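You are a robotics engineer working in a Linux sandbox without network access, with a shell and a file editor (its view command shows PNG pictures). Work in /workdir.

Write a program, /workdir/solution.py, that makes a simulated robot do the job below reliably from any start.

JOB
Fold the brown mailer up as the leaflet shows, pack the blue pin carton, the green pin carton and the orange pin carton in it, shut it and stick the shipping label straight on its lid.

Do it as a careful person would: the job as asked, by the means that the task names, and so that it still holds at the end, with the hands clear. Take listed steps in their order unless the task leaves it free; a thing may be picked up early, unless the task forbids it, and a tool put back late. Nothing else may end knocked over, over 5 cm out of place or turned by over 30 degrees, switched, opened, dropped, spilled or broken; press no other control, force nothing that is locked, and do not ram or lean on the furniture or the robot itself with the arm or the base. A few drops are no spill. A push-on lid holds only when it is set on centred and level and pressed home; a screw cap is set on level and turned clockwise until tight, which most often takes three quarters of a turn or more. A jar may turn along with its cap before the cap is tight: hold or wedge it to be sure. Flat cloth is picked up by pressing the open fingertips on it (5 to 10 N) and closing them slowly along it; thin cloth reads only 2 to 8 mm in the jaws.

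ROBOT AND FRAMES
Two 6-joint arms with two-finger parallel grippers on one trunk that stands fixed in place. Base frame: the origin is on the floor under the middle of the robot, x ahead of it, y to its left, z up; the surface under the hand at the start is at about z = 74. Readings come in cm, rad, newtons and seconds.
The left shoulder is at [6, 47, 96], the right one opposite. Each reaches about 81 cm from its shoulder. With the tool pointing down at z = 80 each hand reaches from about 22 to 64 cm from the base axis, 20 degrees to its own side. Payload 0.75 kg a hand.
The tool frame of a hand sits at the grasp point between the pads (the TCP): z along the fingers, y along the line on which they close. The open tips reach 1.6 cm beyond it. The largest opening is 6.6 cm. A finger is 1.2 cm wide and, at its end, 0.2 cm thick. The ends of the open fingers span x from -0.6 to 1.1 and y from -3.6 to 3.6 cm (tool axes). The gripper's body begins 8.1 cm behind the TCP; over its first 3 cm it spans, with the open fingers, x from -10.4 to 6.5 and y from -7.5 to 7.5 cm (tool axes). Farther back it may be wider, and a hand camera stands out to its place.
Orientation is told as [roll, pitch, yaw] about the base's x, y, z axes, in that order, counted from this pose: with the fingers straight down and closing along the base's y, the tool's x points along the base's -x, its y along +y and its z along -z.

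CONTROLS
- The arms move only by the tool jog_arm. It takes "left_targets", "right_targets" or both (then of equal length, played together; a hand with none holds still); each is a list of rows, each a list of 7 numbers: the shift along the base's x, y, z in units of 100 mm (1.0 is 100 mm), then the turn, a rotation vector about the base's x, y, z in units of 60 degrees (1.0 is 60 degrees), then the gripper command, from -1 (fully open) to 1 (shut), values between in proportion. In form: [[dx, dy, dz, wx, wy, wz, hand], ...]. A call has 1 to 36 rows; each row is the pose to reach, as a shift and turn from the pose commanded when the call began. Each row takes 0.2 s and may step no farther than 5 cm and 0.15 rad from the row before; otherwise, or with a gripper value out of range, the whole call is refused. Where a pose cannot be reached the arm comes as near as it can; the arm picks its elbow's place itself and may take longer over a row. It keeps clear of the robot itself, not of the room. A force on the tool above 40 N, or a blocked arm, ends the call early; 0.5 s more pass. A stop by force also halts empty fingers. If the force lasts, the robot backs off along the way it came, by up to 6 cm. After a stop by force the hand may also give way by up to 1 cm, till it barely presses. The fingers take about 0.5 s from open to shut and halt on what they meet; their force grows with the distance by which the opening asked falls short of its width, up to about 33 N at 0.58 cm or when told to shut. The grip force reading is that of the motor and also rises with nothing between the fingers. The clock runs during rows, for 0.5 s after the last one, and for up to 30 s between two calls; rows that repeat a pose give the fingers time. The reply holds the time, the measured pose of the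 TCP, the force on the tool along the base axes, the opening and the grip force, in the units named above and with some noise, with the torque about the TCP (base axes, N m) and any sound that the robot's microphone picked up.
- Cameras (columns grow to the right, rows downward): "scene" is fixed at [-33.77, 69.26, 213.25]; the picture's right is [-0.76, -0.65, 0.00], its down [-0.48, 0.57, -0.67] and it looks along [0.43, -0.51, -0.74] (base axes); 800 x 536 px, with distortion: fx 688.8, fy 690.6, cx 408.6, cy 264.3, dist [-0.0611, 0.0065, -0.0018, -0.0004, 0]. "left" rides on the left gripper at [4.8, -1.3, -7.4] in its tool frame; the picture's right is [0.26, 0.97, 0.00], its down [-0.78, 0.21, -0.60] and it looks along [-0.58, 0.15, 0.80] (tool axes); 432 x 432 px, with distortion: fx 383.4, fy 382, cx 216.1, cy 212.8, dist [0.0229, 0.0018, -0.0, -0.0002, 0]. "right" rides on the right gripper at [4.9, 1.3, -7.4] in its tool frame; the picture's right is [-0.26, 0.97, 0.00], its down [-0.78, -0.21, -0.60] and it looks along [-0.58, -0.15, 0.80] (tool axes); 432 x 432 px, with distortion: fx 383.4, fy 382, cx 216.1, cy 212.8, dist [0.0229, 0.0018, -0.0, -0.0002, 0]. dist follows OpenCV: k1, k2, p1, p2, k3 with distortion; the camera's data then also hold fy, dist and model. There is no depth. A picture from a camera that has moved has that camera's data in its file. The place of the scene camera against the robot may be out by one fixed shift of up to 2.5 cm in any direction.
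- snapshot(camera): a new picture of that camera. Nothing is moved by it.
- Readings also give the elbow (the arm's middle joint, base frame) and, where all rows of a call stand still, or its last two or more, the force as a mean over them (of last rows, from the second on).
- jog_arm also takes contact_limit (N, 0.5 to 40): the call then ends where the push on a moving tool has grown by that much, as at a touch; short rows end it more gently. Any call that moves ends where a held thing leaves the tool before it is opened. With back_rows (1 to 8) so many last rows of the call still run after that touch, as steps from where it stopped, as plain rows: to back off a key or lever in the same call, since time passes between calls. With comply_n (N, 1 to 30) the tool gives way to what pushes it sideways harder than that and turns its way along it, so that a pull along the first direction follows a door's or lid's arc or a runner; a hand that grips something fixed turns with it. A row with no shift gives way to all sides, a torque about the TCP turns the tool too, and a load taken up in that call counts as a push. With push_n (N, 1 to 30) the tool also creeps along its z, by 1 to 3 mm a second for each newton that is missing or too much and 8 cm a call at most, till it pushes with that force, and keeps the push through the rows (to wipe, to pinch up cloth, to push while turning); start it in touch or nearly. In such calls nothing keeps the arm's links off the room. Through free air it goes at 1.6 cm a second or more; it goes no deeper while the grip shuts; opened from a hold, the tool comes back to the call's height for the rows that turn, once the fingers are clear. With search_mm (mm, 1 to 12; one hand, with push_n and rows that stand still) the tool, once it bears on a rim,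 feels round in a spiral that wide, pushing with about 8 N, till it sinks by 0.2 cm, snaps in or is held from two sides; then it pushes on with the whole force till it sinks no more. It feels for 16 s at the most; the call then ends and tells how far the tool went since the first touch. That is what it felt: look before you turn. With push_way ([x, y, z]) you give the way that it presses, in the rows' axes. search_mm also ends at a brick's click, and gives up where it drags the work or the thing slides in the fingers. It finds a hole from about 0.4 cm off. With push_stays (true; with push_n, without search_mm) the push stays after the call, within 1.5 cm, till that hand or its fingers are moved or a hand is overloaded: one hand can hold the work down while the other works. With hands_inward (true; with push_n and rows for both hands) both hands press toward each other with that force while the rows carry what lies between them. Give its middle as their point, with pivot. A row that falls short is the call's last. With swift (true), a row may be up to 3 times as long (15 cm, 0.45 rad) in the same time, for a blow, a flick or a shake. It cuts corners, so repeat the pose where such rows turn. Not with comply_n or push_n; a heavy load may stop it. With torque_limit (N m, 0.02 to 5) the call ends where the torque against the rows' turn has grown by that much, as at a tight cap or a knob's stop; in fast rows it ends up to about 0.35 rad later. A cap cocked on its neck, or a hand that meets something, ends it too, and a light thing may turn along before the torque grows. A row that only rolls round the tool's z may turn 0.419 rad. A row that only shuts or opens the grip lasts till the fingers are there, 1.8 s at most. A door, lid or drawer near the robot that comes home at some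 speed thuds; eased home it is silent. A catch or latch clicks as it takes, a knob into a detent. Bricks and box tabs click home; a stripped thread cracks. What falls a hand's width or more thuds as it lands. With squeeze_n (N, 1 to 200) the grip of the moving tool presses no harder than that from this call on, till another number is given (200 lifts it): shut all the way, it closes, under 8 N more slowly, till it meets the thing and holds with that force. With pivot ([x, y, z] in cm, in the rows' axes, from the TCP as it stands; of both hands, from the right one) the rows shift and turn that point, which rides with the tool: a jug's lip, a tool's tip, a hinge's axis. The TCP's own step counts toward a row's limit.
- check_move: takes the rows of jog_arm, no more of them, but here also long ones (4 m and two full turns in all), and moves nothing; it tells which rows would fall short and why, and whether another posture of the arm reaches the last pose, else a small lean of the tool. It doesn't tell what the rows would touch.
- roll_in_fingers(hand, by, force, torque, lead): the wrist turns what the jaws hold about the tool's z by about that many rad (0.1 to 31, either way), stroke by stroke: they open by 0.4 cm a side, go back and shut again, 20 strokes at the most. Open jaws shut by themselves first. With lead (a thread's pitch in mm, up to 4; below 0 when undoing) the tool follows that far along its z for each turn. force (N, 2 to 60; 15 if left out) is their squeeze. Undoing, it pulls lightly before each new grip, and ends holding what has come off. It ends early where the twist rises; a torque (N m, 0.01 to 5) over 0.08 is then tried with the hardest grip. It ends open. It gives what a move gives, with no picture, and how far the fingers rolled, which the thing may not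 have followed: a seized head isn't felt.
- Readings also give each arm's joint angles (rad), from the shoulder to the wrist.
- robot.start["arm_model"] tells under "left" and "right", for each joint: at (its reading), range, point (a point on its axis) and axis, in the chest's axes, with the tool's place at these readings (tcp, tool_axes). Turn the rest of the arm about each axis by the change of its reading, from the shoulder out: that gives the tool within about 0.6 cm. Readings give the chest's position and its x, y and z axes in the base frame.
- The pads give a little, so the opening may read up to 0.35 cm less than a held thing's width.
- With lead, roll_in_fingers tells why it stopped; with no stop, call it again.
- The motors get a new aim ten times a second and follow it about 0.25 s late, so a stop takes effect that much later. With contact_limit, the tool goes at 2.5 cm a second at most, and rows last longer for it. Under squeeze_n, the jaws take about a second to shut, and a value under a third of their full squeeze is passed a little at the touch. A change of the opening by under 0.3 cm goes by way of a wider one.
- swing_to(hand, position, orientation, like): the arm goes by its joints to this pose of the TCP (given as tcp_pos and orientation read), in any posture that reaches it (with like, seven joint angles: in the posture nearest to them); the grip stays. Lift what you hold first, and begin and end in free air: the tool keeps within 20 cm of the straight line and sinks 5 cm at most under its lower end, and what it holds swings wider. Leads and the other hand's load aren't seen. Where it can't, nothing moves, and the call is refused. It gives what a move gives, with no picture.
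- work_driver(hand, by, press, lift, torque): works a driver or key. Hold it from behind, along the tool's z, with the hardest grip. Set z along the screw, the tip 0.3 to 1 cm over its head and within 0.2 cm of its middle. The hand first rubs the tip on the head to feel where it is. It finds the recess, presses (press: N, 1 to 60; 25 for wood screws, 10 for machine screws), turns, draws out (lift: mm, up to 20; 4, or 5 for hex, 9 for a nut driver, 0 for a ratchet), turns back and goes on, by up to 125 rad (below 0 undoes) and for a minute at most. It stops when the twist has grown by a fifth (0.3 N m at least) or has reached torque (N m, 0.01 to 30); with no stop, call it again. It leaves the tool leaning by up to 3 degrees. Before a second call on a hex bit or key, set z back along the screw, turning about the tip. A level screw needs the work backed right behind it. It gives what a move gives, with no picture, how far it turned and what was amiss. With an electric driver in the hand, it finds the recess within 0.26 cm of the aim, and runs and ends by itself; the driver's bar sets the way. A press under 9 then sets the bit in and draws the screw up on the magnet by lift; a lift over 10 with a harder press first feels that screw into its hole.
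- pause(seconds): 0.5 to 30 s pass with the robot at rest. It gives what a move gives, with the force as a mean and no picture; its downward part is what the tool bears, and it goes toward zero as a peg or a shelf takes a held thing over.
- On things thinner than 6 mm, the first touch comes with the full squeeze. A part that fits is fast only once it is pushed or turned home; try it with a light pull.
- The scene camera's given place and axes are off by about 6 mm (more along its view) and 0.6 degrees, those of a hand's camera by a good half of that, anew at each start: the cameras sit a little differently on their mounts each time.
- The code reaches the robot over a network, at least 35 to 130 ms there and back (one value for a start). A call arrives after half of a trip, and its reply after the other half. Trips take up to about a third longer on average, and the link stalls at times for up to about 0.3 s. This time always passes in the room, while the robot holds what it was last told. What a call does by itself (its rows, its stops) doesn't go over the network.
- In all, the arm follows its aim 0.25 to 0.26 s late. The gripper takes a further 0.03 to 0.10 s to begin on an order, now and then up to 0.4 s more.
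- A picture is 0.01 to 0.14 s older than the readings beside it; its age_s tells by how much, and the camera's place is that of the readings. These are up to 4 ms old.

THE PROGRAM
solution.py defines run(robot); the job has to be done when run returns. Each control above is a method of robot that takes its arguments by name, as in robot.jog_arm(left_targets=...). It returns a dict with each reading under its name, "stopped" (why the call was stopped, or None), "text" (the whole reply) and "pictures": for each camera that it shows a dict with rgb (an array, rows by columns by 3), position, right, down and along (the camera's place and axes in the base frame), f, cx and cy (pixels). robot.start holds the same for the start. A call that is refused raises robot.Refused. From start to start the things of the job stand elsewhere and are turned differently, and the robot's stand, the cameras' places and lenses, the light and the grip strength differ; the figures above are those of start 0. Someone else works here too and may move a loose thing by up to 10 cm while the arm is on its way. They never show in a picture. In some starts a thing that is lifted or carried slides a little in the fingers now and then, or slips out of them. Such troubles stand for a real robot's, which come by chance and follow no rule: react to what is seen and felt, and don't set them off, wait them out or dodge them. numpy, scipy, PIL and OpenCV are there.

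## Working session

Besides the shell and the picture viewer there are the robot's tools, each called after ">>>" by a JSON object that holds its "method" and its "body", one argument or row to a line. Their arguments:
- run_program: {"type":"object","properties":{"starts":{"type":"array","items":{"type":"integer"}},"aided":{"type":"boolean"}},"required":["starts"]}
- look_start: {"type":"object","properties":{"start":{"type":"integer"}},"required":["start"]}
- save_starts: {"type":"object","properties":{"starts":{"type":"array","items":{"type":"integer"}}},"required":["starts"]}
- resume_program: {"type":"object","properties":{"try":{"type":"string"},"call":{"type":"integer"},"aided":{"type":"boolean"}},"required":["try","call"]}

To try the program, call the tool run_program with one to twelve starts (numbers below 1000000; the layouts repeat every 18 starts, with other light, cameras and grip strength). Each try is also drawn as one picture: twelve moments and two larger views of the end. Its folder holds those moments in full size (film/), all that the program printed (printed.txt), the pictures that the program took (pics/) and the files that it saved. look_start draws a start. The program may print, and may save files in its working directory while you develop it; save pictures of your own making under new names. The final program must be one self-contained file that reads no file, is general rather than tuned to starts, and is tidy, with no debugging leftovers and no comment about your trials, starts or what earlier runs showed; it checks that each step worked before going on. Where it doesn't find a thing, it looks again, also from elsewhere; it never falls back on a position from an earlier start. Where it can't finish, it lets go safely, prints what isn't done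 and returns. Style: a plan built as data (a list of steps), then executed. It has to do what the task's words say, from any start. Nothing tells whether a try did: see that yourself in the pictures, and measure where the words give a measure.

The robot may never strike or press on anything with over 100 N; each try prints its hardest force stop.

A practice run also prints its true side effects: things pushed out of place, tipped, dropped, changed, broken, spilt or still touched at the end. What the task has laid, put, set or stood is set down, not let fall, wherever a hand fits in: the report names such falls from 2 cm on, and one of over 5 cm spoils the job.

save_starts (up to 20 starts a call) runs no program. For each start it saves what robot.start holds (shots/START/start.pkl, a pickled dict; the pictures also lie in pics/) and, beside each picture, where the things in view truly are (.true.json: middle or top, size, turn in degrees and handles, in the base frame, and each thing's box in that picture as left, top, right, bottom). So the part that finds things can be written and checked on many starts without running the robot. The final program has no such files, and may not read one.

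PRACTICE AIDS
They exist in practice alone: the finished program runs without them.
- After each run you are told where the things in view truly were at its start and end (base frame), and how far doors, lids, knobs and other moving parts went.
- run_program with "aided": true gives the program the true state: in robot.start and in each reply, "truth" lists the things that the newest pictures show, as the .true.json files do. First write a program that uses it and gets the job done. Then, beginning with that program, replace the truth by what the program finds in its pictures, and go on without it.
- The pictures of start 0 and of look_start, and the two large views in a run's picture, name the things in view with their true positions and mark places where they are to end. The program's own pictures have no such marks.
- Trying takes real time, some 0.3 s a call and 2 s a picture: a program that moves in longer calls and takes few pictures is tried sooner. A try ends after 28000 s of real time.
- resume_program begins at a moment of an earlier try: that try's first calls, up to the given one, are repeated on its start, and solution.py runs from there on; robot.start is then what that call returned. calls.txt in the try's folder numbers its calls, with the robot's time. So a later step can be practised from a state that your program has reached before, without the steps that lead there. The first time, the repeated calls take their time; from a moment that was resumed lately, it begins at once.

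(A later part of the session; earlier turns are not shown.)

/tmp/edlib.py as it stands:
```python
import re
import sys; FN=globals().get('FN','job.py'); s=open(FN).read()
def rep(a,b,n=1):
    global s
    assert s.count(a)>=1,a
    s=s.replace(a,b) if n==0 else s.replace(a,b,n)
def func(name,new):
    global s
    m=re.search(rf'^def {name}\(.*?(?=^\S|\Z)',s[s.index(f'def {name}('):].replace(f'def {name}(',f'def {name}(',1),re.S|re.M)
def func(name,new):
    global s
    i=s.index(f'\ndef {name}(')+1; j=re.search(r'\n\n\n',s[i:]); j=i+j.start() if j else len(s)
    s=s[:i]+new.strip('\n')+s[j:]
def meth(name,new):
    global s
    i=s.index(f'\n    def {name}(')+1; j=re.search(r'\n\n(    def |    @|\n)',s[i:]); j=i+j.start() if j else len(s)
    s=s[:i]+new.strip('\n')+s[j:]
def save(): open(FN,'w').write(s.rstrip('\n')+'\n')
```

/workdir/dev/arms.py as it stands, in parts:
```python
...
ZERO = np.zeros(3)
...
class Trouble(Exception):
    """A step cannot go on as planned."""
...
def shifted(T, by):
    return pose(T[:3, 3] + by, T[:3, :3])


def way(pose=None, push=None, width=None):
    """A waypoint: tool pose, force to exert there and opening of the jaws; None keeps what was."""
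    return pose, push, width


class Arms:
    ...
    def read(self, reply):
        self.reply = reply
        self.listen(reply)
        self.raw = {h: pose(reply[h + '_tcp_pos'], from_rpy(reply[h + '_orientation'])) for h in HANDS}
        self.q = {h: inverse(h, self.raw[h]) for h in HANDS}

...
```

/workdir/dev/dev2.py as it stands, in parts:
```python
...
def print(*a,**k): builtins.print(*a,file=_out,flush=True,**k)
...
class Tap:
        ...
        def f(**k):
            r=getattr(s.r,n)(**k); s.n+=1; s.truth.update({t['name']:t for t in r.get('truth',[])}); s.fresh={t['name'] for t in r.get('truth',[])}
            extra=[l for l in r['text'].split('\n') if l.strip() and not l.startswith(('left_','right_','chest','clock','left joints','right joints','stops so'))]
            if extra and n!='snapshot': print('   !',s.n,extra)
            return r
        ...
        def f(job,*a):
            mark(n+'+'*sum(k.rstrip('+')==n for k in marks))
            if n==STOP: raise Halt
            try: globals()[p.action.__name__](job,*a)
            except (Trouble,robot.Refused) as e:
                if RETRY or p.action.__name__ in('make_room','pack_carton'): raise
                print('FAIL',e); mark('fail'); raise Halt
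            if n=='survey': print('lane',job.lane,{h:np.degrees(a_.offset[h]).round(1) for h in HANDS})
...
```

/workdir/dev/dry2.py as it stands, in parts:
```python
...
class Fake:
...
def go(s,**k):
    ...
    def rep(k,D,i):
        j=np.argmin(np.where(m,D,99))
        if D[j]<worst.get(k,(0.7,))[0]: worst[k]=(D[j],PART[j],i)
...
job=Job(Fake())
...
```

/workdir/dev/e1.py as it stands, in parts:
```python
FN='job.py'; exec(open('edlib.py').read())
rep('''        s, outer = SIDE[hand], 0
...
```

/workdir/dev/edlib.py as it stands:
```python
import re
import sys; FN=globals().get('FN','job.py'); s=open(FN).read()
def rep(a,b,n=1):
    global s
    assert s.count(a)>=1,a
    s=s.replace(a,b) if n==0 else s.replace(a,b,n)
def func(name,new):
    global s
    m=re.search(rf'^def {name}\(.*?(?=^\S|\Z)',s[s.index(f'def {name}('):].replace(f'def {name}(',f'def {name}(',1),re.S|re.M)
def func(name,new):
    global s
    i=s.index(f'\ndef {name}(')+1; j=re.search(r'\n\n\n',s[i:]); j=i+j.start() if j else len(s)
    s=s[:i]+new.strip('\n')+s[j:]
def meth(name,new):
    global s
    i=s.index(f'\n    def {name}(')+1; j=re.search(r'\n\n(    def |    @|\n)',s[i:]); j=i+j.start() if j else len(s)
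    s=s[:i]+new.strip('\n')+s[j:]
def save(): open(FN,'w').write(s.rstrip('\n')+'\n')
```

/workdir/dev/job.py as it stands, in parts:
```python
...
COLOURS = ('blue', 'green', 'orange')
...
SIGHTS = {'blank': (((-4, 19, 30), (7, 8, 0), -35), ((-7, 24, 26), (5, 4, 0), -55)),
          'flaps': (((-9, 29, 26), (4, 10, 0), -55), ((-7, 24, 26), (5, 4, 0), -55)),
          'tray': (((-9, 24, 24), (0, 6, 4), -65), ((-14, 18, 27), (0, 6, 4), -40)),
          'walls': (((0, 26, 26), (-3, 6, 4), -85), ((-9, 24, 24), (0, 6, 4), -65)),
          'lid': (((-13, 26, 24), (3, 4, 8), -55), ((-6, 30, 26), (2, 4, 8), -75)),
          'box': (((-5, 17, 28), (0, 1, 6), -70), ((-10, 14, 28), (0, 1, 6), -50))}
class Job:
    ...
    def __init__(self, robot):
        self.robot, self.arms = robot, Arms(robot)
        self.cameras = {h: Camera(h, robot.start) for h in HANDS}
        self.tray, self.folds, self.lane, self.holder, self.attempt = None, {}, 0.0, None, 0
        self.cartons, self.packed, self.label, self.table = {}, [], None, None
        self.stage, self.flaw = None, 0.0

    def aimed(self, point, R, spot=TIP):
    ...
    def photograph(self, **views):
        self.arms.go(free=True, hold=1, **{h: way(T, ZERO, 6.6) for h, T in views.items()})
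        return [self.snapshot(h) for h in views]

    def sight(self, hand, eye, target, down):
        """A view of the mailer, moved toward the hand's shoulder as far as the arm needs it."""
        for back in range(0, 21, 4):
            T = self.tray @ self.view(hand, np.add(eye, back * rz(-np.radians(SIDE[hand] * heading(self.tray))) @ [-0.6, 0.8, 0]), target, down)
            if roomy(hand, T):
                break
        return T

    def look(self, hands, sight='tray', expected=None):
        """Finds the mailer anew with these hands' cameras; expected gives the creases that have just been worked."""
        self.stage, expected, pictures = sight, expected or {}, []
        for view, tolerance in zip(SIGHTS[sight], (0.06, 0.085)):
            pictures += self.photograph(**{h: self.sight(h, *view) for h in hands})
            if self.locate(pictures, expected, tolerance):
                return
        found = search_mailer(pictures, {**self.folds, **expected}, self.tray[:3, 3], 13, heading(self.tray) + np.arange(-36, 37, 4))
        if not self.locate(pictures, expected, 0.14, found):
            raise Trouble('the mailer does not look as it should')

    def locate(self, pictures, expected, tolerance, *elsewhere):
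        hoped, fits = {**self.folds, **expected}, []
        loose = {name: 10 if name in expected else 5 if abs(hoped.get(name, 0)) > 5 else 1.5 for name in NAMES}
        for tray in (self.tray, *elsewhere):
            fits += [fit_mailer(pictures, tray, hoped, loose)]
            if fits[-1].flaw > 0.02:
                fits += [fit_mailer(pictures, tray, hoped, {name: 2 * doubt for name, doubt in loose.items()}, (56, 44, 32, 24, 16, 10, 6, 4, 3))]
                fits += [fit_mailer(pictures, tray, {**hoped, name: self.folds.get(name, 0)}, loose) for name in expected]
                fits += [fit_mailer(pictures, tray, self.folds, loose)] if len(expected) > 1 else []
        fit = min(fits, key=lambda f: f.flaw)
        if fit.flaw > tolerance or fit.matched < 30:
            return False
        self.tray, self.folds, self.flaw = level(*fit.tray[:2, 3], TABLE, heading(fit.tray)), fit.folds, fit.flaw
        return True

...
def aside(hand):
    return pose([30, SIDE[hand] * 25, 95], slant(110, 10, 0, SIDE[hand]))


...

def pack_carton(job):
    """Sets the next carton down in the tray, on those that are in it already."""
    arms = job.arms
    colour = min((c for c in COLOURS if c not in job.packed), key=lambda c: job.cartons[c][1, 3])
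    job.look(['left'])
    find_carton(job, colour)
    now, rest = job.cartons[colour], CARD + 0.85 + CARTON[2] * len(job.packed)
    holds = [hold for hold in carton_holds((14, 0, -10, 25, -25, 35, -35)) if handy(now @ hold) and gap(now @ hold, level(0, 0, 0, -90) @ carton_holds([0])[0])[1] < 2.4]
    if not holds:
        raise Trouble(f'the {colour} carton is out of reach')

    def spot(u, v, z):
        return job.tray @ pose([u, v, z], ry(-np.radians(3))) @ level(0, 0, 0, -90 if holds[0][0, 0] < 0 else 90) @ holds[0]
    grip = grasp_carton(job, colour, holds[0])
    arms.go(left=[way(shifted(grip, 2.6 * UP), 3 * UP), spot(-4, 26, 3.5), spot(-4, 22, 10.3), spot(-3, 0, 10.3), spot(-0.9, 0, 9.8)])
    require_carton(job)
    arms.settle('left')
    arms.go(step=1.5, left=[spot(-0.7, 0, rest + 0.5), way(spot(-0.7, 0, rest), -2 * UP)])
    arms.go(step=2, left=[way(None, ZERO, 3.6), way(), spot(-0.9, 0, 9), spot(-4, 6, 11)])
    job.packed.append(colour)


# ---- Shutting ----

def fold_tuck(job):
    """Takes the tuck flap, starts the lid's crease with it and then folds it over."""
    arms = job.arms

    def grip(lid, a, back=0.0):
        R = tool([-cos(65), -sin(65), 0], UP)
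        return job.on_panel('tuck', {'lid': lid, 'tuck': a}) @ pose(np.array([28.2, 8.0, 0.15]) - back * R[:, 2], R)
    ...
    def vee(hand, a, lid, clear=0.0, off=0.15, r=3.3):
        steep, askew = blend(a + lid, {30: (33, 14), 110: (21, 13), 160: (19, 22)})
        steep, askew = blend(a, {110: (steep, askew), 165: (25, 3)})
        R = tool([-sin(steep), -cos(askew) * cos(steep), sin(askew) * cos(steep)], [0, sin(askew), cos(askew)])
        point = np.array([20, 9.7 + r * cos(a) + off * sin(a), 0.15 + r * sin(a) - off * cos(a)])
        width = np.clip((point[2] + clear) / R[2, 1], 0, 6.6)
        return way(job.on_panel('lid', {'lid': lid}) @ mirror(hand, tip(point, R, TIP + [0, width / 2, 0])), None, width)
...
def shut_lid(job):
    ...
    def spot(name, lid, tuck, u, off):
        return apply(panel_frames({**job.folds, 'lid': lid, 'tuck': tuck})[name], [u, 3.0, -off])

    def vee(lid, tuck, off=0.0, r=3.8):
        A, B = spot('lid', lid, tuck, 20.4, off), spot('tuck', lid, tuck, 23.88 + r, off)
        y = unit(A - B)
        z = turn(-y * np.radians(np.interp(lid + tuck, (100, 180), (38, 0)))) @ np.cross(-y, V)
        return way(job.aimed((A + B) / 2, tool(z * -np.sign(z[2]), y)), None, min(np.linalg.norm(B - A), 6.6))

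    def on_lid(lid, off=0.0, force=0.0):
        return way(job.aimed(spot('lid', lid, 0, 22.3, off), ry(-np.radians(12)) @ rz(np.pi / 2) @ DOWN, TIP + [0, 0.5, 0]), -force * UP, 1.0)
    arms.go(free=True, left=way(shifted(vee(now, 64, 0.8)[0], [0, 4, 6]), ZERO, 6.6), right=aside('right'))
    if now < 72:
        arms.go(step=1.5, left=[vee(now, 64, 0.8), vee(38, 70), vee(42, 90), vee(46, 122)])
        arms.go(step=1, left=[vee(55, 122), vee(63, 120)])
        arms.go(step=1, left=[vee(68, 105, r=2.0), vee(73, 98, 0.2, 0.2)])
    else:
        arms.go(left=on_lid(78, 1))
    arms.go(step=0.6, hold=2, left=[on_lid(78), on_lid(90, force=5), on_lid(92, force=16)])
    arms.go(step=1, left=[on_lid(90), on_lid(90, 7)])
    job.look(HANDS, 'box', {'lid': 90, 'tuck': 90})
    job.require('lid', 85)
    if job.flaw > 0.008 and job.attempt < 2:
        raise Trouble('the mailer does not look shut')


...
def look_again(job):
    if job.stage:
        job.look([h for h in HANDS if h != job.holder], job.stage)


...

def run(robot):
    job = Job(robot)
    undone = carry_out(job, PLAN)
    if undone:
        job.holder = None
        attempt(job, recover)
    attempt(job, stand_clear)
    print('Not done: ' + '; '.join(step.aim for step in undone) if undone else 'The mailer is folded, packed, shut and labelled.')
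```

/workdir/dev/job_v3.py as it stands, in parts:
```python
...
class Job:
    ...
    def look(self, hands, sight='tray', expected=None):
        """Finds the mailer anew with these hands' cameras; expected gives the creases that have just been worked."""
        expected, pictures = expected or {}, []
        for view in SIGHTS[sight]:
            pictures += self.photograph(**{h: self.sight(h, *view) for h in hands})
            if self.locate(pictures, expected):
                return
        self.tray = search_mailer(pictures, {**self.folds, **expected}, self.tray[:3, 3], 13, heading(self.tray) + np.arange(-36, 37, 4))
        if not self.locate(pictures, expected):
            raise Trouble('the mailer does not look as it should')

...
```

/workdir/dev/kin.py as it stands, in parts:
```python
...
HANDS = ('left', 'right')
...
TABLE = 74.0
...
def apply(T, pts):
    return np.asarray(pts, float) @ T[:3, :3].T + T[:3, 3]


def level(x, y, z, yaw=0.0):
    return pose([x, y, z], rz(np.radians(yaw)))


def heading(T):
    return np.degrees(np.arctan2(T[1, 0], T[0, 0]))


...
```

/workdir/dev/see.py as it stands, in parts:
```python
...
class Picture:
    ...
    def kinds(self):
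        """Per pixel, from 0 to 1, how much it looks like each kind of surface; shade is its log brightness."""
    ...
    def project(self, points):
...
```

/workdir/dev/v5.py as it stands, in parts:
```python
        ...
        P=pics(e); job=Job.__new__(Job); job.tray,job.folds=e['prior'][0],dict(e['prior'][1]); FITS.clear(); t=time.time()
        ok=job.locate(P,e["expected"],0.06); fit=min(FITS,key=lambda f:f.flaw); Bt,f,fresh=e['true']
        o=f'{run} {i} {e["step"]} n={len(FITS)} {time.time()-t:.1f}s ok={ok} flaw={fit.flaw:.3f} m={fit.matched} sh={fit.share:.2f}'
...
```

View /workdir/pics/a.png

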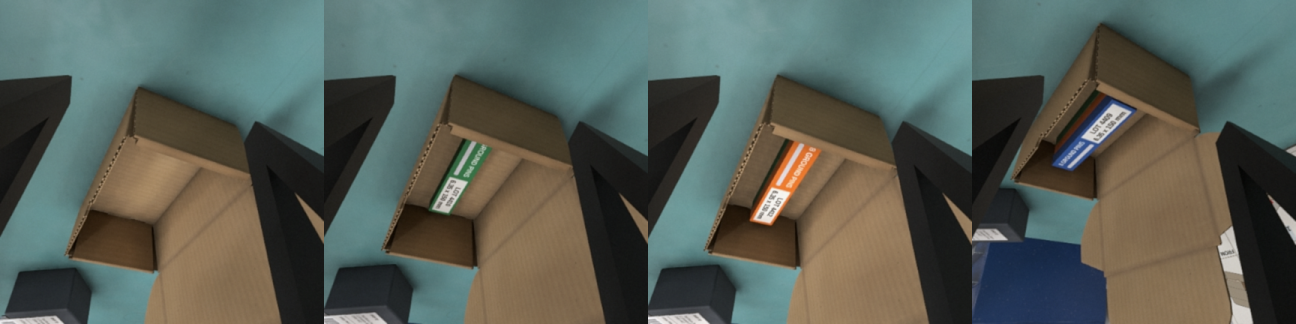

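```bash
cd /workdir/dev; cat > e2.py <<'EOF'
FN='job.py'; exec(open('edlib.py').read())
rep("        self.stage, self.flaw = None, 0.0\n","        self.last_look = None\n")
rep("        self.stage, expected, pictures = sight, expected or {}, []\n","        expected, pictures = expected or {}, []\n        self.last_look = sight, expected\n")
rep('''        fit = min(fits, key=lambda f: f.flaw)
        if fit.flaw > tolerance or fit.matched < 30:
            return False
        self.tray, self.folds, self.flaw = level(*fit.tray[:2, 3], TABLE, heading(fit.tray)), fit.folds, fit.flaw
''','''        fit = max(fits, key=lambda f: f.share - 2 * f.flaw)
        if fit.matched < 30 or fit.flaw > tolerance + 0.12 * (fit.share > 0.8 and fit.matched > 250):
            return False
        self.tray, self.folds = level(*fit.tray[:2, 3], TABLE, heading(fit.tray)), fit.folds
''')
rep('''    if job.stage:
        job.look([h for h in HANDS if h != job.holder], job.stage)''','''    if job.last_look:
        job.look([h for h in HANDS if h != job.holder], *job.last_look)''')
rep('''    if job.flaw > 0.008 and job.attempt < 2:
        raise Trouble('the mailer does not look shut')
''','')
rep('''    arms.go(free=True, left=way(shifted(vee(now, 64, 0.8)[0], [0, 4, 6]), ZERO, 6.6), right=aside('right'))
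    if now < 72:
''','''    if now < 72:
        arms.go(free=True, left=way(shifted(vee(now, 64, 0.8)[0], [0, 4, 6]), ZERO, 6.6), right=aside('right'))
''')
rep("        arms.go(left=on_lid(78, 1))\n","        arms.go(free=True, left=on_lid(78, 6), right=aside('right'))\n")
rep('''def pack_carton(job):
    """Sets the next carton down in the tray, on those that are in it already."""
    arms = job.arms
    colour = min((c for c in COLOURS if c not in job.packed), key=lambda c: job.cartons[c][1, 3])
''','''def in_tray(job, colour):
    picture, = job.photograph(left=job.sight('left', *SIGHTS['box'][0]))
    inside = np.moveaxis(np.mgrid[-5:5:21j, -9:9:37j, 3:3:1j], 0, -1)[:, :, 0]
    return sample(picture.kinds[colour], picture.project(apply(job.tray, inside))).mean() > 0.025


def stack_carton(job, colour):
    """Sets the carton down in the tray, on those that are in it already."""
    arms = job.arms
''')
rep('''spot(-0.9, 0, 9), spot(-4, 6, 11)])
    job.packed.append(colour)
''','''spot(-0.9, 0, 9), spot(-4, 6, 11)])


def pack_carton(job):
    """Packs the nearest carton that is still out; one that has slipped from the hand may lie in the tray already."""
    colour = min((c for c in COLOURS if c not in job.packed), key=lambda c: job.cartons[c][1, 3])
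    if not (job.attempt and in_tray(job, colour)):
        stack_carton(job, colour)
        if not in_tray(job, colour):
            raise Trouble(f'the {colour} carton is not in the tray')
    job.packed.append(colour)
''')
save()
EOF
python3 e2.py; grep -n "job.flaw\|self.flaw\|\.stage" job.py dev2.py dry2.py; sed -i 's/fit=min(FITS,key=lambda f:f.flaw)/fit=max(FITS,key=lambda f:f.share-2*f.flaw)/' dev2.py v5.py
python3 - <<'EOF'
s=open('/workdir/dev/dev2.py').read()
s=s.replace("def run(robot):","""_sample=sample
def sample(*a):
    o=_sample(*a)
    if sys._getframe(1).f_code.co_name=='in_tray': print('BLOCK in tray',round(float(o.mean()),3))
    return o
def run(robot):""")
open('/workdir/dev/dev2.py','w').write(s)
EOF
(python3 v5.py 091_start{25,31,32,22} > /tmp/a.txt) & python3 v5.py 091_start{34,35,41,19} > /tmp/b.txt; wait; cat /tmp/a.txt /tmp/b.txt | grep -c .; cat /tmp/a.txt /tmp/b.txt | grep "ok=False" | cut -c1-200;  cat /tmp/a.txt /tmp/b.txt | awk '{for(i=1;i<=NF;i++) if ($i ~ /^[A-Za-z]+=-?[0-9]+[+-][0-9]+\(/) {split($i,a,/[=(]/); match(a[2],/[+-][0-9]+$/); d=substr(a[2],RSTART); if (d+0>12 || d+0<-12) print $1,$2,$3,$i}}' | head -30
```

```text
254
091_start41 32 shut_lid+ n=5 0.5s ok=False flaw=0.136 m=22 sh=0.59 [-0.48  0.5 ] y-0.2 back=91-0(3.4) front=83+1(2.1) Lbe=90-5(5.0) Lt=80-6(5.0) Rfe=90-11(2.9) Rt=80-9(5.0)
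091_start41 33 shut_lid+ n=5 0.9s ok=False flaw=0.114 m=44 sh=0.68 [-0.49  0.5 ] y-0.2 back=91-0(1.8) front=83+1(1.7) Lt=80-6(5.0) Rfe=90-10(2.0) Rt=80-9(5.0)
091_start41 34 shut_lid+ n=5 1.3s ok=False flaw=0.114 m=44 sh=0.68 [-0.49  0.5 ] y-0.2 back=91-0(1.8) front=83+1(1.7) Lt=80-6(5.0) Rfe=90-10(2.0) Rt=80-9(5.0)
091_start41 37 shut_lid+++ n=5 0.8s ok=False flaw=0.119 m=110 sh=0.85 [-0.56  0.47] y-0.1 back=91+1(1.2) front=90+2(1.2) Lbe=90-5(5.0) Lt=80-16(5.0) Rt=80-12(4.7)
091_start41 38 shut_lid+++ n=5 1.3s ok=False flaw=0.089 m=158 sh=0.84 [-0.6   0.39] y-0.1 back=91+2(1.0) front=90+3(0.9) Lt=80-16(10.0) Rfe=90-7(2.4) Rt=80-9(8.3)
091_start41 39 shut_lid+++ n=5 1.2s ok=False flaw=0.089 m=158 sh=0.84 [-0.6   0.39] y-0.1 back=91+2(1.0) front=90+3(0.9) Lt=80-16(10.0) Rfe=90-7(2.4) Rt=80-9(8.3)
091_start41 46 stick_label n=2 0.4s ok=False flaw=0.440 m=18 sh=0.39 [0.25 1.79] y-0.4 back=83+4(7.9) front=87+2(10.0) Lt=80-21(10.0) lid=100-17(9.7) Rt=80-17(10.0) tuck=79+12(10.0)
091_start25 4 crease_back Rbe=-31+26(19.6)
091_start25 5 take_front Lbe=-16-15(5.0)
091_start25 6 shift_tray_42_None_25 Lbe=-16-15(5.0)
091_start25 7 fold_ear_right_back Lbe=-16-15(5.0)
091_start25 8 fold_ear_right_front Lbe=-16-15(5.0)
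091_start25 9 square_walls_right Lbe=-16-15(5.0)
091_start25 10 square_walls_right Lbe=-16-15(5.0)
091_start25 11 lock_side_right Lbe=-16-15(5.0)
091_start32 5 crease_back Rbe=-26+20(19.1)
091_start32 6 take_front Lbe=-14-13(4.9)
091_start32 7 shift_tray_42_None_25 Lbe=-14-13(4.9)
091_start32 8 fold_ear_right_back Lbe=-14-13(5.0)
091_start32 9 fold_ear_right_front Lbe=-14-13(5.0)
091_start32 10 square_walls_right Lbe=-14-13(5.0)
091_start32 11 square_walls_right Lbe=-14-13(5.0)
091_start32 12 lock_side_right Lbe=-14-13(5.0)
091_start32 28 lay_label Rt=80-13(4.7)
091_start22 5 crease_back Rbe=-30+24(9.9)
091_start34 4 crease_back Rbe=-29+24(19.5)
091_start34 5 take_front Lbe=-15-15(5.0)
091_start34 6 shift_tray_42_None_25 Lbe=-15-15(5.0)
091_start34 7 fold_ear_right_back Lbe=-15-15(5.0)
091_start34 8 fold_ear_right_front Lbe=-15-15(5.0)
091_start34 9 square_walls_right Lbe=-15-14(5.0)
091_start34 10 square_walls_right Lbe=-15-15(5.0)
091_start34 11 lock_side_right Lbe=-16-14(5.0)
091_start34 25 fold_wings Rfe=90-13(2.8)
091_start34 26 shut_lid Rfe=90-13(3.1)
091_start34 27 lay_label Rfe=90-13(5.0)
091_start34 28 stick_label Lfe=90-13(3.6)
```

```bash
cd /workdir/dev; python3 dry2.py 7 | tail -6; python3 mk2.py retry
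```

```text
  #56 crease_back/crease_back:427 n=4: [l lim 0.0 [ 0.3  1.2  1.   1.3  1.  -2. ]@3]
  #108 flatten_top/flatten_top:656 n=18: [r sing 0.2 @7]
  #116 flatten_top/flatten_top:663 n=11: [r sing 0.2 @9]
  #163 flatten_top/flatten_top:656 n=18: [l sing 0.2 @8]
  #165 flatten_top/flatten_top:661 n=4: [l sing 0.2 @3]
  #171 flatten_top/flatten_top:663 n=11: [l sing 0.2 @8]
Traceback (most recent call last):
  File "/workdir/dev/dry2.py", line 90, in <module>
    p[0](job,*p[1:])
    ~~~~^^^^^^^^^^^^
  File "job.py", line 719, in pack_carton
    if not in_tray(job, colour):
           ~~~~~~~^^^^^^^^^^^^^
  File "job.py", line 691, in in_tray
    return sample(picture.kinds[colour], picture.project(apply(job.tray, inside))).mean() > 0.025
                  ^^^^^^^^^^^^^
AttributeError: 'NoneType' object has no attribute 'kinds'
```

>>> {"method": "run_program", "body": {
  "starts": [42,43,44,45,46,47,48,55,56,58,59,54],
  "aided": true
}}

```text
start 42: the program ran to its end; ended at 621 s after 349 calls; force stops 0; side effects: none; picture: runs/095_start42/film.png
truly, at the start (base frame, cm): brown mailer middle [34.8, -8.6, 74.1], turned -70.0 degrees; blue pin carton middle [42.3, 25.1, 74.8], turned -2.0 degrees; brown mailer inside top [35.2, -8.4, 74.3], turned -70.0 degrees; green pin carton middle [42.3, 31.6, 74.8], turned 8.0 degrees; orange pin carton middle [46.3, 43.7, 74.8], turned -103.0 degrees; brown mailer front wall middle [26.1, -11.7, 74.1], turned to -0.0 degrees (shut 90.0, open 0.0); brown mailer back wall middle [43.6, -5.5, 74.1], turned to -0.0 degrees (shut 90.0, open 0.0); brown mailer right outer wall middle [39.7, -22.2, 74.1], turned to -0.0 degrees (shut 90.0, open 0.0); brown mailer right front ear middle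 [30.6, -23.9, 74.1], turned to -0.0 degrees (shut 90.0, open 0.0); brown mailer right back ear middle [47.8, -17.8, 74.1], turned to 0.0 degrees (shut 90.0, open 0.0); brown mailer right wall top middle [41.0, -26.0, 74.1], turned to 0.0 degrees (shut 90.0, open 0.0); brown mailer left outer wall middle [30.0, 5.1, 74.1], turned to -0.0 degrees (shut 90.0, open 0.0); brown mailer left front ear middle [21.8, 0.6, 74.1], turned to -0.0 degrees (shut 90.0, open 0.0); brown mailer left back ear middle [39.1, 6.8, 74.1], turned to 0.0 degrees (shut 90.0, open 0.0); brown mailer lid middle [52.2, -2.4, 74.1], turned to -0.0 degrees (shut 90.0, open 0.0); brown mailer right inner wall middle [42.4, -29.7, 74.1], turned to 0.0 degrees (shut 90.0, open 0.0)
truly, at the end (base frame, cm): shipping label middle [39.3, 2.3, 81.4], turned -89.0 degrees; brown mailer left wall top middle [39.1, 12.8, 81.5], turned to 81.6 degrees (shut 90.0, open 0.0); brown mailer left front ear middle [35.5, 12.8, 77.9], turned to 89.5 degrees (shut 90.0, open 0.0); brown mailer right wall top middle [39.0, -8.2, 81.5], turned to 81.5 degrees (shut 90.0, open 0.0); brown mailer left outer wall middle [39.1, 13.1, 77.8], turned to 89.7 degrees (shut 90.0, open 0.0); brown mailer left inner wall middle [39.0, 12.4, 78.0], turned to 97.8 degrees (shut 90.0, open 0.0); brown mailer left lid wing middle [39.3, 11.8, 78.5], turned to 93.5 degrees (shut 90.0, open 0.0); brown mailer right front ear middle [35.4, -8.2, 77.9], turned to 89.5 degrees (shut 90.0, open 0.0); brown mailer right outer wall middle [39.0, -8.6, 77.8], turned to 89.7 degrees (shut 90.0, open 0.0); brown mailer right inner wall middle [39.0, -7.9, 78.0], turned to 97.8 degrees (shut 90.0, open 0.0); brown mailer lid middle [39.1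, 2.3, 81.2], turned to 92.2 degrees (shut 90.0, open 0.0); brown mailer front wall middle [32.9, 2.3, 77.8], turned to 83.1 degrees (shut 90.0, open 0.0); brown mailer tuck flap middle [33.7, 2.3, 77.7], turned to 87.3 degrees (shut 90.0, open 0.0); label feeder middle [51.4, -39.9, 77.7], turned -60.0 degrees; brown mailer back wall middle [44.6, 2.3, 77.8], turned to 90.3 degrees (shut 90.0, open 0.0)
truly, parts that move: brown mailer front wall turns from 90 (shut) to 0 (open) degrees: -0 at the start, -0.1 to 102.8 on the way, 83.1 at the end; brown mailer back wall turns from 90 (shut) to 0 (open) degrees: -0 at the start, -0 to 157.4 on the way, 90.3 at the end; brown mailer right outer wall turns from 90 (shut) to 0 (open) degrees: -0 at the start, -1.4 to 90.4 on the way, 89.7 at the end; brown mailer right front ear turns from 90 (shut) to 0 (open) degrees: -0 at the start, -0 to 157.3 on the way, 89.5 at the end; brown mailer right back ear turns from 90 (shut) to 0 (open) degrees: 0 at the start, -59.3 to 160.3 on the way, 89.5 at the end; brown mailer right wall top turns from 90 (shut) to 0 (open) degrees: 0 at the start, -3.5 to 93.3 on the way, 81.5 at the end; brown mailer left outer wall turns from 90 (shut) to 0 (open) degrees: -0 at the start, -0.5 to 90.4 on the way, 89.7 at the end; brown mailer left front ear turns from 90 (shut) to 0 (open) degrees: -0 at the start, -0 to 154.7 on the way, 89.5 at the end

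start 43: the program ran to its end; ended at 638 s after 356 calls; force stops 0; side effects: none; picture: runs/095_start43/film.png
truly, at the start (base frame, cm): brown mailer middle [34.5, -1.0, 74.1], turned -88.0 degrees; blue pin carton middle [51.0, 28.6, 74.8], turned -180.0 degrees; brown mailer inside top [34.9, -1.0, 74.3], turned -88.0 degrees; green pin carton middle [52.8, 21.8, 74.8], turned -9.0 degrees; orange pin carton middle [55.3, 35.8, 74.8], turned -17.0 degrees; shipping label middle [43.1, -52.7, 81.5], turned -108.0 degrees; brown mailer left inner wall middle [33.7, 21.4, 74.1], turned to 0.0 degrees (shut 90.0, open 0.0); brown mailer left wall top middle [33.8, 17.4, 74.1], turned to 0.0 degrees (shut 90.0, open 0.0); brown mailer left outer wall middle [34.0, 13.5, 74.1], turned to -0.0 degrees (shut 90.0, open 0.0); brown mailer left back ear middle [43.2, 12.3, 74.1], turned to 0.0 degrees (shut 90.0, open 0.0); brown mailer right outer wall middle [35.1, -15.5, 74.1], turned to -0.0 degrees (shut 90.0, open 0.0); brown mailer right front ear middle [25.8, -14.4, 74.1], turned to -0.0 degrees (shut 90.0, open 0.0); brown mailer left front ear middle [24.9, 11.6, 74.1], turned to -0.0 degrees (shut 90.0, open 0.0); brown mailer front wall middle [25.2, -1.4, 74.1], turned to -0.0 degrees (shut 90.0, open 0.0); brown mailer right back ear middle [44.2, -13.7, 74.1], turned to 0.0 degrees (shut 90.0, open 0.0); brown mailer right wall top middle [35.2, -19.5, 74.1], turned to 0.0 degrees (shut 90.0, open 0.0)
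truly, at the end (base frame, cm): shipping label middle [38.8, 1.4, 81.4], turned -90.0 degrees; brown mailer left wall top middle [38.8, 12.3, 81.5], turned to 79.8 degrees (shut 90.0, open 0.0); brown mailer left front ear middle [35.2, 12.4, 77.9], turned to 89.6 degrees (shut 90.0, open 0.0); brown mailer left outer wall middle [38.8, 12.7, 77.8], turned to 89.7 degrees (shut 90.0, open 0.0); brown mailer left inner wall middle [38.8, 12.0, 78.0], turned to 99.6 degrees (shut 90.0, open 0.0); brown mailer right wall top middle [38.4, -8.7, 81.5], turned to 80.3 degrees (shut 90.0, open 0.0); brown mailer left lid wing middle [38.9, 11.0, 78.6], turned to 101.1 degrees (shut 90.0, open 0.0); brown mailer right front ear middle [34.8, -8.6, 77.9], turned to 89.8 degrees (shut 90.0, open 0.0); brown mailer right outer wall middle [38.4, -9.0, 77.8], turned to 89.7 degrees (shut 90.0, open 0.0); brown mailer right inner wall middle [38.4, -8.3, 78.0], turned to 99.0 degrees (shut 90.0, open 0.0); brown mailer lid middle [38.6, 1.8, 81.2], turned to 91.5 degrees (shut 90.0, open 0.0); brown mailer front wall middle [32.5, 1.9, 77.7], turned to 82.9 degrees (shut 90.0, open 0.0); brown mailer tuck flap middle [33.2, 1.9, 77.7], turned to 88.0 degrees (shut 90.0, open 0.0); brown mailer back wall middle [44.2, 1.7, 77.8], turned to 90.9 degrees (shut 90.0, open 0.0); label feeder middle [45.6, -53.5, 77.7], turned -108.0 degrees
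truly, parts that move: brown mailer left inner wall turns from 90 (shut) to 0 (open) degrees: 0 at the start, 0 to 135.8 on the way, 99.6 at the end; brown mailer left wall top turns from 90 (shut) to 0 (open) degrees: 0 at the start, -3.6 to 90 on the way, 79.8 at the end; brown mailer left outer wall turns from 90 (shut) to 0 (open) degrees: -0 at the start, -0.4 to 90.4 on the way, 89.7 at the end; brown mailer left back ear turns from 90 (shut) to 0 (open) degrees: 0 at the start, -61.6 to 165.2 on the way, 89.5 at the end; brown mailer right outer wall turns from 90 (shut) to 0 (open) degrees: -0 at the start, -2.1 to 90.4 on the way, 89.7 at the end; brown mailer right front ear turns from 90 (shut) to 0 (open) degrees: -0 at the start, -0 to 156.9 on the way, 89.8 at the end; brown mailer left front ear turns from 90 (shut) to 0 (open) degrees: -0 at the start, -0 to 154.9 on the way, 89.6 at the end; brown mailer front wall turns from 90 (shut) to 0 (open) degrees: -0 at the start, -0.8 to 102.5 on the way, 82.9 at the end

start 44: the program ran to its end; ended at 651 s after 376 calls; force stops 1, the hardest at 40 N; side effects: none; picture: runs/095_start44/film.png
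truly, at the start (base frame, cm): brown mailer middle [29.0, 0.3, 74.1], turned -60.0 degrees; blue pin carton middle [39.1, 30.6, 74.8], turned -14.0 degrees; brown mailer inside top [29.3, 0.5, 74.3], turned -60.0 degrees; green pin carton middle [41.3, 38.2, 74.8], turned 0.0 degrees; orange pin carton middle [25.7, 46.5, 74.8], turned 13.0 degrees; shipping label middle [34.5, -42.1, 81.5], turned -65.0 degrees; brown mailer left lid wing middle [38.6, 20.3, 74.1], turned to 0.0 degrees (shut 90.0, open 0.0); brown mailer front wall middle [21.0, -4.3, 74.1], turned to -0.0 degrees (shut 90.0, open 0.0); brown mailer right outer wall middle [36.3, -12.2, 74.1], turned to -0.0 degrees (shut 90.0, open 0.0); hole punch lever middle [70.5, 49.8, 79.8], turned to -0.0 degrees (shut 0.0, open 16.0); brown mailer right front ear middle [27.6, -15.5, 74.1], turned to -0.0 degrees (shut 90.0, open 0.0); brown mailer back wall middle [37.0, 5.0, 74.1], turned to -0.0 degrees (shut 90.0, open 0.0); brown mailer right back ear middle [43.4, -6.3, 74.1], turned to 0.0 degrees (shut 90.0, open 0.0); brown mailer right wall top middle [38.3, -15.6, 74.1], turned to 0.0 degrees (shut 90.0, open 0.0); brown mailer left back ear middle [30.3, 16.2, 74.1], turned to 0.0 degrees (shut 90.0, open 0.0); brown mailer left outer wall middle [21.7, 12.9, 74.1], turned to -0.0 degrees (shut 90.0, open 0.0)
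truly, at the end (base frame, cm): shipping label middle [38.1, 2.4, 81.4], turned -87.0 degrees; brown mailer left wall top middle [37.7, 13.2, 81.5], turned to 78.6 degrees (shut 90.0, open 0.0); brown mailer left front ear middle [34.2, 13.1, 77.9], turned to 89.5 degrees (shut 90.0, open 0.0); brown mailer left outer wall middle [37.7, 13.6, 77.8], turned to 89.7 degrees (shut 90.0, open 0.0); brown mailer left lid wing middle [37.9, 12.3, 78.5], turned to 93.3 degrees (shut 90.0, open 0.0); brown mailer left inner wall middle [37.7, 12.9, 78.0], turned to 100.7 degrees (shut 90.0, open 0.0); brown mailer right wall top middle [38.3, -7.8, 81.5], turned to 84.0 degrees (shut 90.0, open 0.0); brown mailer right front ear middle [34.7, -7.9, 77.9], turned to 89.8 degrees (shut 90.0, open 0.0); label feeder middle [36.9, -41.0, 77.7], turned -65.0 degrees; brown mailer right outer wall middle [38.3, -8.1, 77.8], turned to 89.6 degrees (shut 90.0, open 0.0); brown mailer right inner wall middle [38.3, -7.4, 77.9], turned to 95.5 degrees (shut 90.0, open 0.0); brown mailer right lid wing middle [38.5, -6.8, 78.5], turned to 93.5 degrees (shut 90.0, open 0.0); brown mailer lid middle [38.0, 2.7, 81.2], turned to 91.4 degrees (shut 90.0, open 0.0); brown mailer front wall middle [31.9, 2.6, 77.8], turned to 83.2 degrees (shut 90.0, open 0.0); brown mailer tuck flap middle [32.6, 2.6, 77.7], turned to 88.1 degrees (shut 90.0, open 0.0); brown mailer back wall middle [43.6, 2.9, 77.8], turned to 91.0 degrees (shut 90.0, open 0.0)
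truly, parts that move: brown mailer left lid wing turns from 90 (shut) to 0 (open) degrees: 0 at the start, -0.8 to 172 on the way, 93.3 at the end; brown mailer front wall turns from 90 (shut) to 0 (open) degrees: -0 at the start, -0.5 to 101.2 on the way, 83.2 at the end; brown mailer right outer wall turns from 90 (shut) to 0 (open) degrees: -0 at the start, -1.8 to 90.5 on the way, 89.6 at the end; hole punch lever turns from 0 (shut) to 16 (open) degrees: -0 at the start, -0 to -0 on the way, -0 at the end; brown mailer right front ear turns from 90 (shut) to 0 (open) degrees: -0 at the start, -0 to 157.6 on the way, 89.8 at the end; brown mailer back wall turns from 90 (shut) to 0 (open) degrees: -0 at the start, -0 to 156 on the way, 91 at the end; brown mailer right back ear turns from 90 (shut) to 0 (open) degrees: 0 at the start, -54.9 to 153.4 on the way, 89.5 at the end; brown mailer right wall top turns from 90 (shut) to 0 (open) degrees: 0 at the start, -3.4 to 88.9 on the way, 84 at the end

start 45: the program ran to its end; ended at 775 s after 456 calls; force stops 0; side effects: none; picture: runs/095_start45/film.png
truly, at the start (base frame, cm): brown mailer middle [32.5, -5.7, 74.1], turned -102.0 degrees; blue pin carton middle [50.7, 23.2, 74.8], turned -35.0 degrees; brown mailer inside top [32.9, -5.8, 74.3], turned -102.0 degrees; green pin carton middle [41.7, 33.3, 74.8], turned 6.0 degrees; orange pin carton middle [31.9, 47.3, 74.8], turned 117.0 degrees; shipping label middle [37.1, -44.2, 81.5], turned -124.0 degrees; brown mailer back wall middle [41.6, -7.6, 74.1], turned to -0.0 degrees (shut 90.0, open 0.0); brown mailer front wall middle [23.4, -3.8, 74.1], turned to -0.0 degrees (shut 90.0, open 0.0); brown mailer right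 outer wall middle [29.5, -19.9, 74.1], turned to -0.0 degrees (shut 90.0, open 0.0); brown mailer right back ear middle [38.7, -20.3, 74.1], turned to 0.0 degrees (shut 90.0, open 0.0); brown mailer left outer wall middle [35.5, 8.5, 74.1], turned to -0.0 degrees (shut 90.0, open 0.0); brown mailer left back ear middle [44.1, 5.1, 74.1], turned to 0.0 degrees (shut 90.0, open 0.0); brown mailer right front ear middle [20.8, -16.5, 74.1], turned to -0.0 degrees (shut 90.0, open 0.0); brown mailer lid middle [50.5, -9.5, 74.1], turned to -0.0 degrees (shut 90.0, open 0.0); brown mailer right wall top middle [28.7, -23.8, 74.1], turned to 0.0 degrees (shut 90.0, open 0.0); brown mailer left front ear middle [26.2, 8.9, 74.1], turned to -0.0 degrees (shut 90.0, open 0.0)
truly, at the end (base frame, cm): brown mailer middle [40.1, 4.6, 74.1], turned -95.0 degrees; shipping label middle [40.2, 4.1, 81.4], turned -94.0 degrees; brown mailer left wall top middle [41.0, 15.1, 81.5], turned to 81.2 degrees (shut 90.0, open 0.0); brown mailer left front ear middle [37.5, 15.4, 77.9], turned to 89.5 degrees (shut 90.0, open 0.0); brown mailer left outer wall middle [41.0, 15.4, 77.8], turned to 89.7 degrees (shut 90.0, open 0.0); brown mailer left lid wing middle [41.1, 14.1, 78.5], turned to 93.3 degrees (shut 90.0, open 0.0); brown mailer left inner wall middle [41.0, 14.7, 78.0], turned to 98.2 degrees (shut 90.0, open 0.0); brown mailer right wall top middle [39.1, -5.9, 81.5], turned to 83.5 degrees (shut 90.0, open 0.0); brown mailer lid middle [40.1, 4.6, 81.2], turned to 91.5 degrees (shut 90.0, open 0.0); brown mailer front wall middle [34.0, 5.2, 77.8], turned to 83.2 degrees (shut 90.0, open 0.0); brown mailer right front ear middle [35.6, -5.5, 77.9], turned to 89.5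 degrees (shut 90.0, open 0.0); brown mailer tuck flap middle [34.7, 5.1, 77.7], turned to 88.0 degrees (shut 90.0, open 0.0); brown mailer right outer wall middle [39.1, -6.2, 77.8], turned to 89.7 degrees (shut 90.0, open 0.0); brown mailer right inner wall middle [39.1, -5.5, 77.9], turned to 95.9 degrees (shut 90.0, open 0.0); brown mailer right lid wing middle [39.4, -4.9, 78.5], turned to 94.0 degrees (shut 90.0, open 0.0); label feeder middle [39.3, -45.5, 77.7], turned -125.0 degrees
truly, parts that move: brown mailer back wall turns from 90 (shut) to 0 (open) degrees: -0 at the start, -0 to 158.1 on the way, 90.9 at the end; brown mailer front wall turns from 90 (shut) to 0 (open) degrees: -0 at the start, -0.4 to 102.3 on the way, 83.2 at the end; brown mailer right outer wall turns from 90 (shut) to 0 (open) degrees: -0 at the start, -1.6 to 90.4 on the way, 89.7 at the end; brown mailer right back ear turns from 90 (shut) to 0 (open) degrees: 0 at the start, -62 to 158.8 on the way, 89.5 at the end; brown mailer left outer wall turns from 90 (shut) to 0 (open) degrees: -0 at the start, -1.3 to 90.4 on the way, 89.7 at the end; brown mailer left back ear turns from 90 (shut) to 0 (open) degrees: 0 at the start, -62 to 164.2 on the way, 89.5 at the end; brown mailer right front ear turns from 90 (shut) to 0 (open) degrees: -0 at the start, -0 to 156.2 on the way, 89.5 at the end; brown mailer lid turns from 90 (shut) to 0 (open) degrees: -0 at the start, -10.3 to 91.5 on the way, 91.5 at the end

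start 46: the program ran to its end; ended at 638 s after 365 calls; force stops 0; side effects: none; picture: runs/095_start46/film.png
truly, at the start (base frame, cm): brown mailer middle [34.1, -7.0, 74.1], turned -72.0 degrees; blue pin carton middle [54.7, 21.0, 74.8], turned -43.0 degrees; brown mailer inside top [34.4, -6.8, 74.3], turned -72.0 degrees; green pin carton middle [33.3, 28.4, 74.8], turned 25.0 degrees; orange pin carton middle [40.0, 44.4, 74.8], turned 114.0 degrees; shipping label middle [35.7, -43.1, 81.5], turned -113.0 degrees; brown mailer front wall middle [25.2, -9.8, 74.1], turned to -0.0 degrees (shut 90.0, open 0.0); brown mailer right outer wall middle [38.5, -20.8, 74.1], turned to -0.0 degrees (shut 90.0, open 0.0); brown mailer right front ear middle [29.3, -22.2, 74.1], turned to -0.0 degrees (shut 90.0, open 0.0); brown mailer back wall middle [42.9, -4.1, 74.1], turned to -0.0 degrees (shut 90.0, open 0.0); brown mailer right back ear middle [46.8, -16.6, 74.1], turned to 0.0 degrees (shut 90.0, open 0.0); brown mailer right wall top middle [39.7, -24.6, 74.1], turned to 0.0 degrees (shut 90.0, open 0.0); brown mailer right inner wall middle [40.9, -28.3, 74.1], turned to 0.0 degrees (shut 90.0, open 0.0); brown mailer left front ear middle [21.4, 2.6, 74.1], turned to -0.0 degrees (shut 90.0, open 0.0); brown mailer left outer wall middle [29.6, 6.8, 74.1], turned to -0.0 degrees (shut 90.0, open 0.0); brown mailer left back ear middle [38.8, 8.2, 74.1], turned to 0.0 degrees (shut 90.0, open 0.0)
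truly, at the end (base frame, cm): shipping label middle [39.4, 1.6, 81.4], turned -92.0 degrees; brown mailer left wall top middle [40.0, 12.3, 81.5], turned to 79.8 degrees (shut 90.0, open 0.0); brown mailer left front ear middle [36.4, 12.5, 77.9], turned to 89.7 degrees (shut 90.0, open 0.0); brown mailer right wall top middle [38.7, -8.7, 81.5], turned to 79.2 degrees (shut 90.0, open 0.0); brown mailer left outer wall middle [40.0, 12.7, 77.8], turned to 89.7 degrees (shut 90.0, open 0.0); brown mailer left inner wall middle [40.0, 12.0, 78.0], turned to 99.5 degrees (shut 90.0, open 0.0); brown mailer left lid wing middle [40.2, 11.0, 78.6], turned to 101.0 degrees (shut 90.0, open 0.0); brown mailer right front ear middle [35.1, -8.4, 77.9], turned to 89.6 degrees (shut 90.0, open 0.0); brown mailer right outer wall middle [38.7, -9.0, 77.8], turned to 89.7 degrees (shut 90.0, open 0.0); brown mailer right inner wall middle [38.7, -8.3, 78.0], turned to 100.2 degrees (shut 90.0, open 0.0); label feeder middle [38.0, -44.1, 77.7], turned -114.0 degrees; brown mailer lid middle [39.4, 1.8, 81.2], turned to 91.9 degrees (shut 90.0, open 0.0); brown mailer front wall middle [33.3, 2.2, 77.7], turned to 82.9 degrees (shut 90.0, open 0.0); brown mailer tuck flap middle [34.0, 2.2, 77.7], turned to 87.6 degrees (shut 90.0, open 0.0); brown mailer back wall middle [44.9, 1.5, 77.8], turned to 90.6 degrees (shut 90.0, open 0.0)
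truly, parts that move: brown mailer front wall turns from 90 (shut) to 0 (open) degrees: -0 at the start, -0.5 to 100.8 on the way, 82.9 at the end; brown mailer right outer wall turns from 90 (shut) to 0 (open) degrees: -0 at the start, -2.2 to 90.4 on the way, 89.7 at the end; brown mailer right front ear turns from 90 (shut) to 0 (open) degrees: -0 at the start, -0 to 158.7 on the way, 89.6 at the end; brown mailer back wall turns from 90 (shut) to 0 (open) degrees: -0 at the start, -0 to 157 on the way, 90.6 at the end; brown mailer right back ear turns from 90 (shut) to 0 (open) degrees: 0 at the start, -57.7 to 159 on the way, 89.5 at the end; brown mailer right wall top turns from 90 (shut) to 0 (open) degrees: 0 at the start, -3.5 to 94.6 on the way, 79.2 at the end; brown mailer right inner wall turns from 90 (shut) to 0 (open) degrees: 0 at the start, 0 to 137.1 on the way, 100.2 at the end; brown mailer left front ear turns from 90 (shut) to 0 (open) degrees: -0 at the start, -0 to 156.3 on the way, 89.7 at the end

start 47: the program ran to its end; ended at 636 s after 368 calls; force stops 0; side effects: none; picture: runs/095_start47/film.png
truly, at the start (base frame, cm): brown mailer middle [29.4, 0.6, 74.1], turned -99.0 degrees; blue pin carton middle [53.3, 25.0, 74.8], turned 15.0 degrees; brown mailer inside top [29.8, 0.6, 74.3], turned -99.0 degrees; green pin carton middle [39.1, 39.4, 74.8], turned 0.0 degrees; orange pin carton middle [39.3, 53.3, 74.8], turned 145.0 degrees; shipping label middle [43.8, -36.7, 81.5], turned -71.0 degrees; brown mailer right outer wall middle [27.0, -13.7, 74.1], turned to -0.0 degrees (shut 90.0, open 0.0); brown mailer front wall middle [20.3, 2.1, 74.1], turned to -0.0 degrees (shut 90.0, open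 0.0); brown mailer back wall middle [38.6, -0.9, 74.1], turned to -0.0 degrees (shut 90.0, open 0.0); brown mailer right front ear middle [18.3, -10.7, 74.1], turned to -0.0 degrees (shut 90.0, open 0.0); brown mailer right back ear middle [36.3, -13.7, 74.1], turned to 0.0 degrees (shut 90.0, open 0.0); brown mailer left inner wall middle [33.1, 22.7, 74.1], turned to 0.0 degrees (shut 90.0, open 0.0); brown mailer right wall top middle [26.4, -17.6, 74.1], turned to 0.0 degrees (shut 90.0, open 0.0); brown mailer left wall top middle [32.5, 18.9, 74.1], turned to 0.0 degrees (shut 90.0, open 0.0); brown mailer left outer wall middle [31.8, 14.9, 74.1], turned to -0.0 degrees (shut 90.0, open 0.0); brown mailer right inner wall middle [25.8, -21.5, 74.1], turned to 0.0 degrees (shut 90.0, open 0.0)
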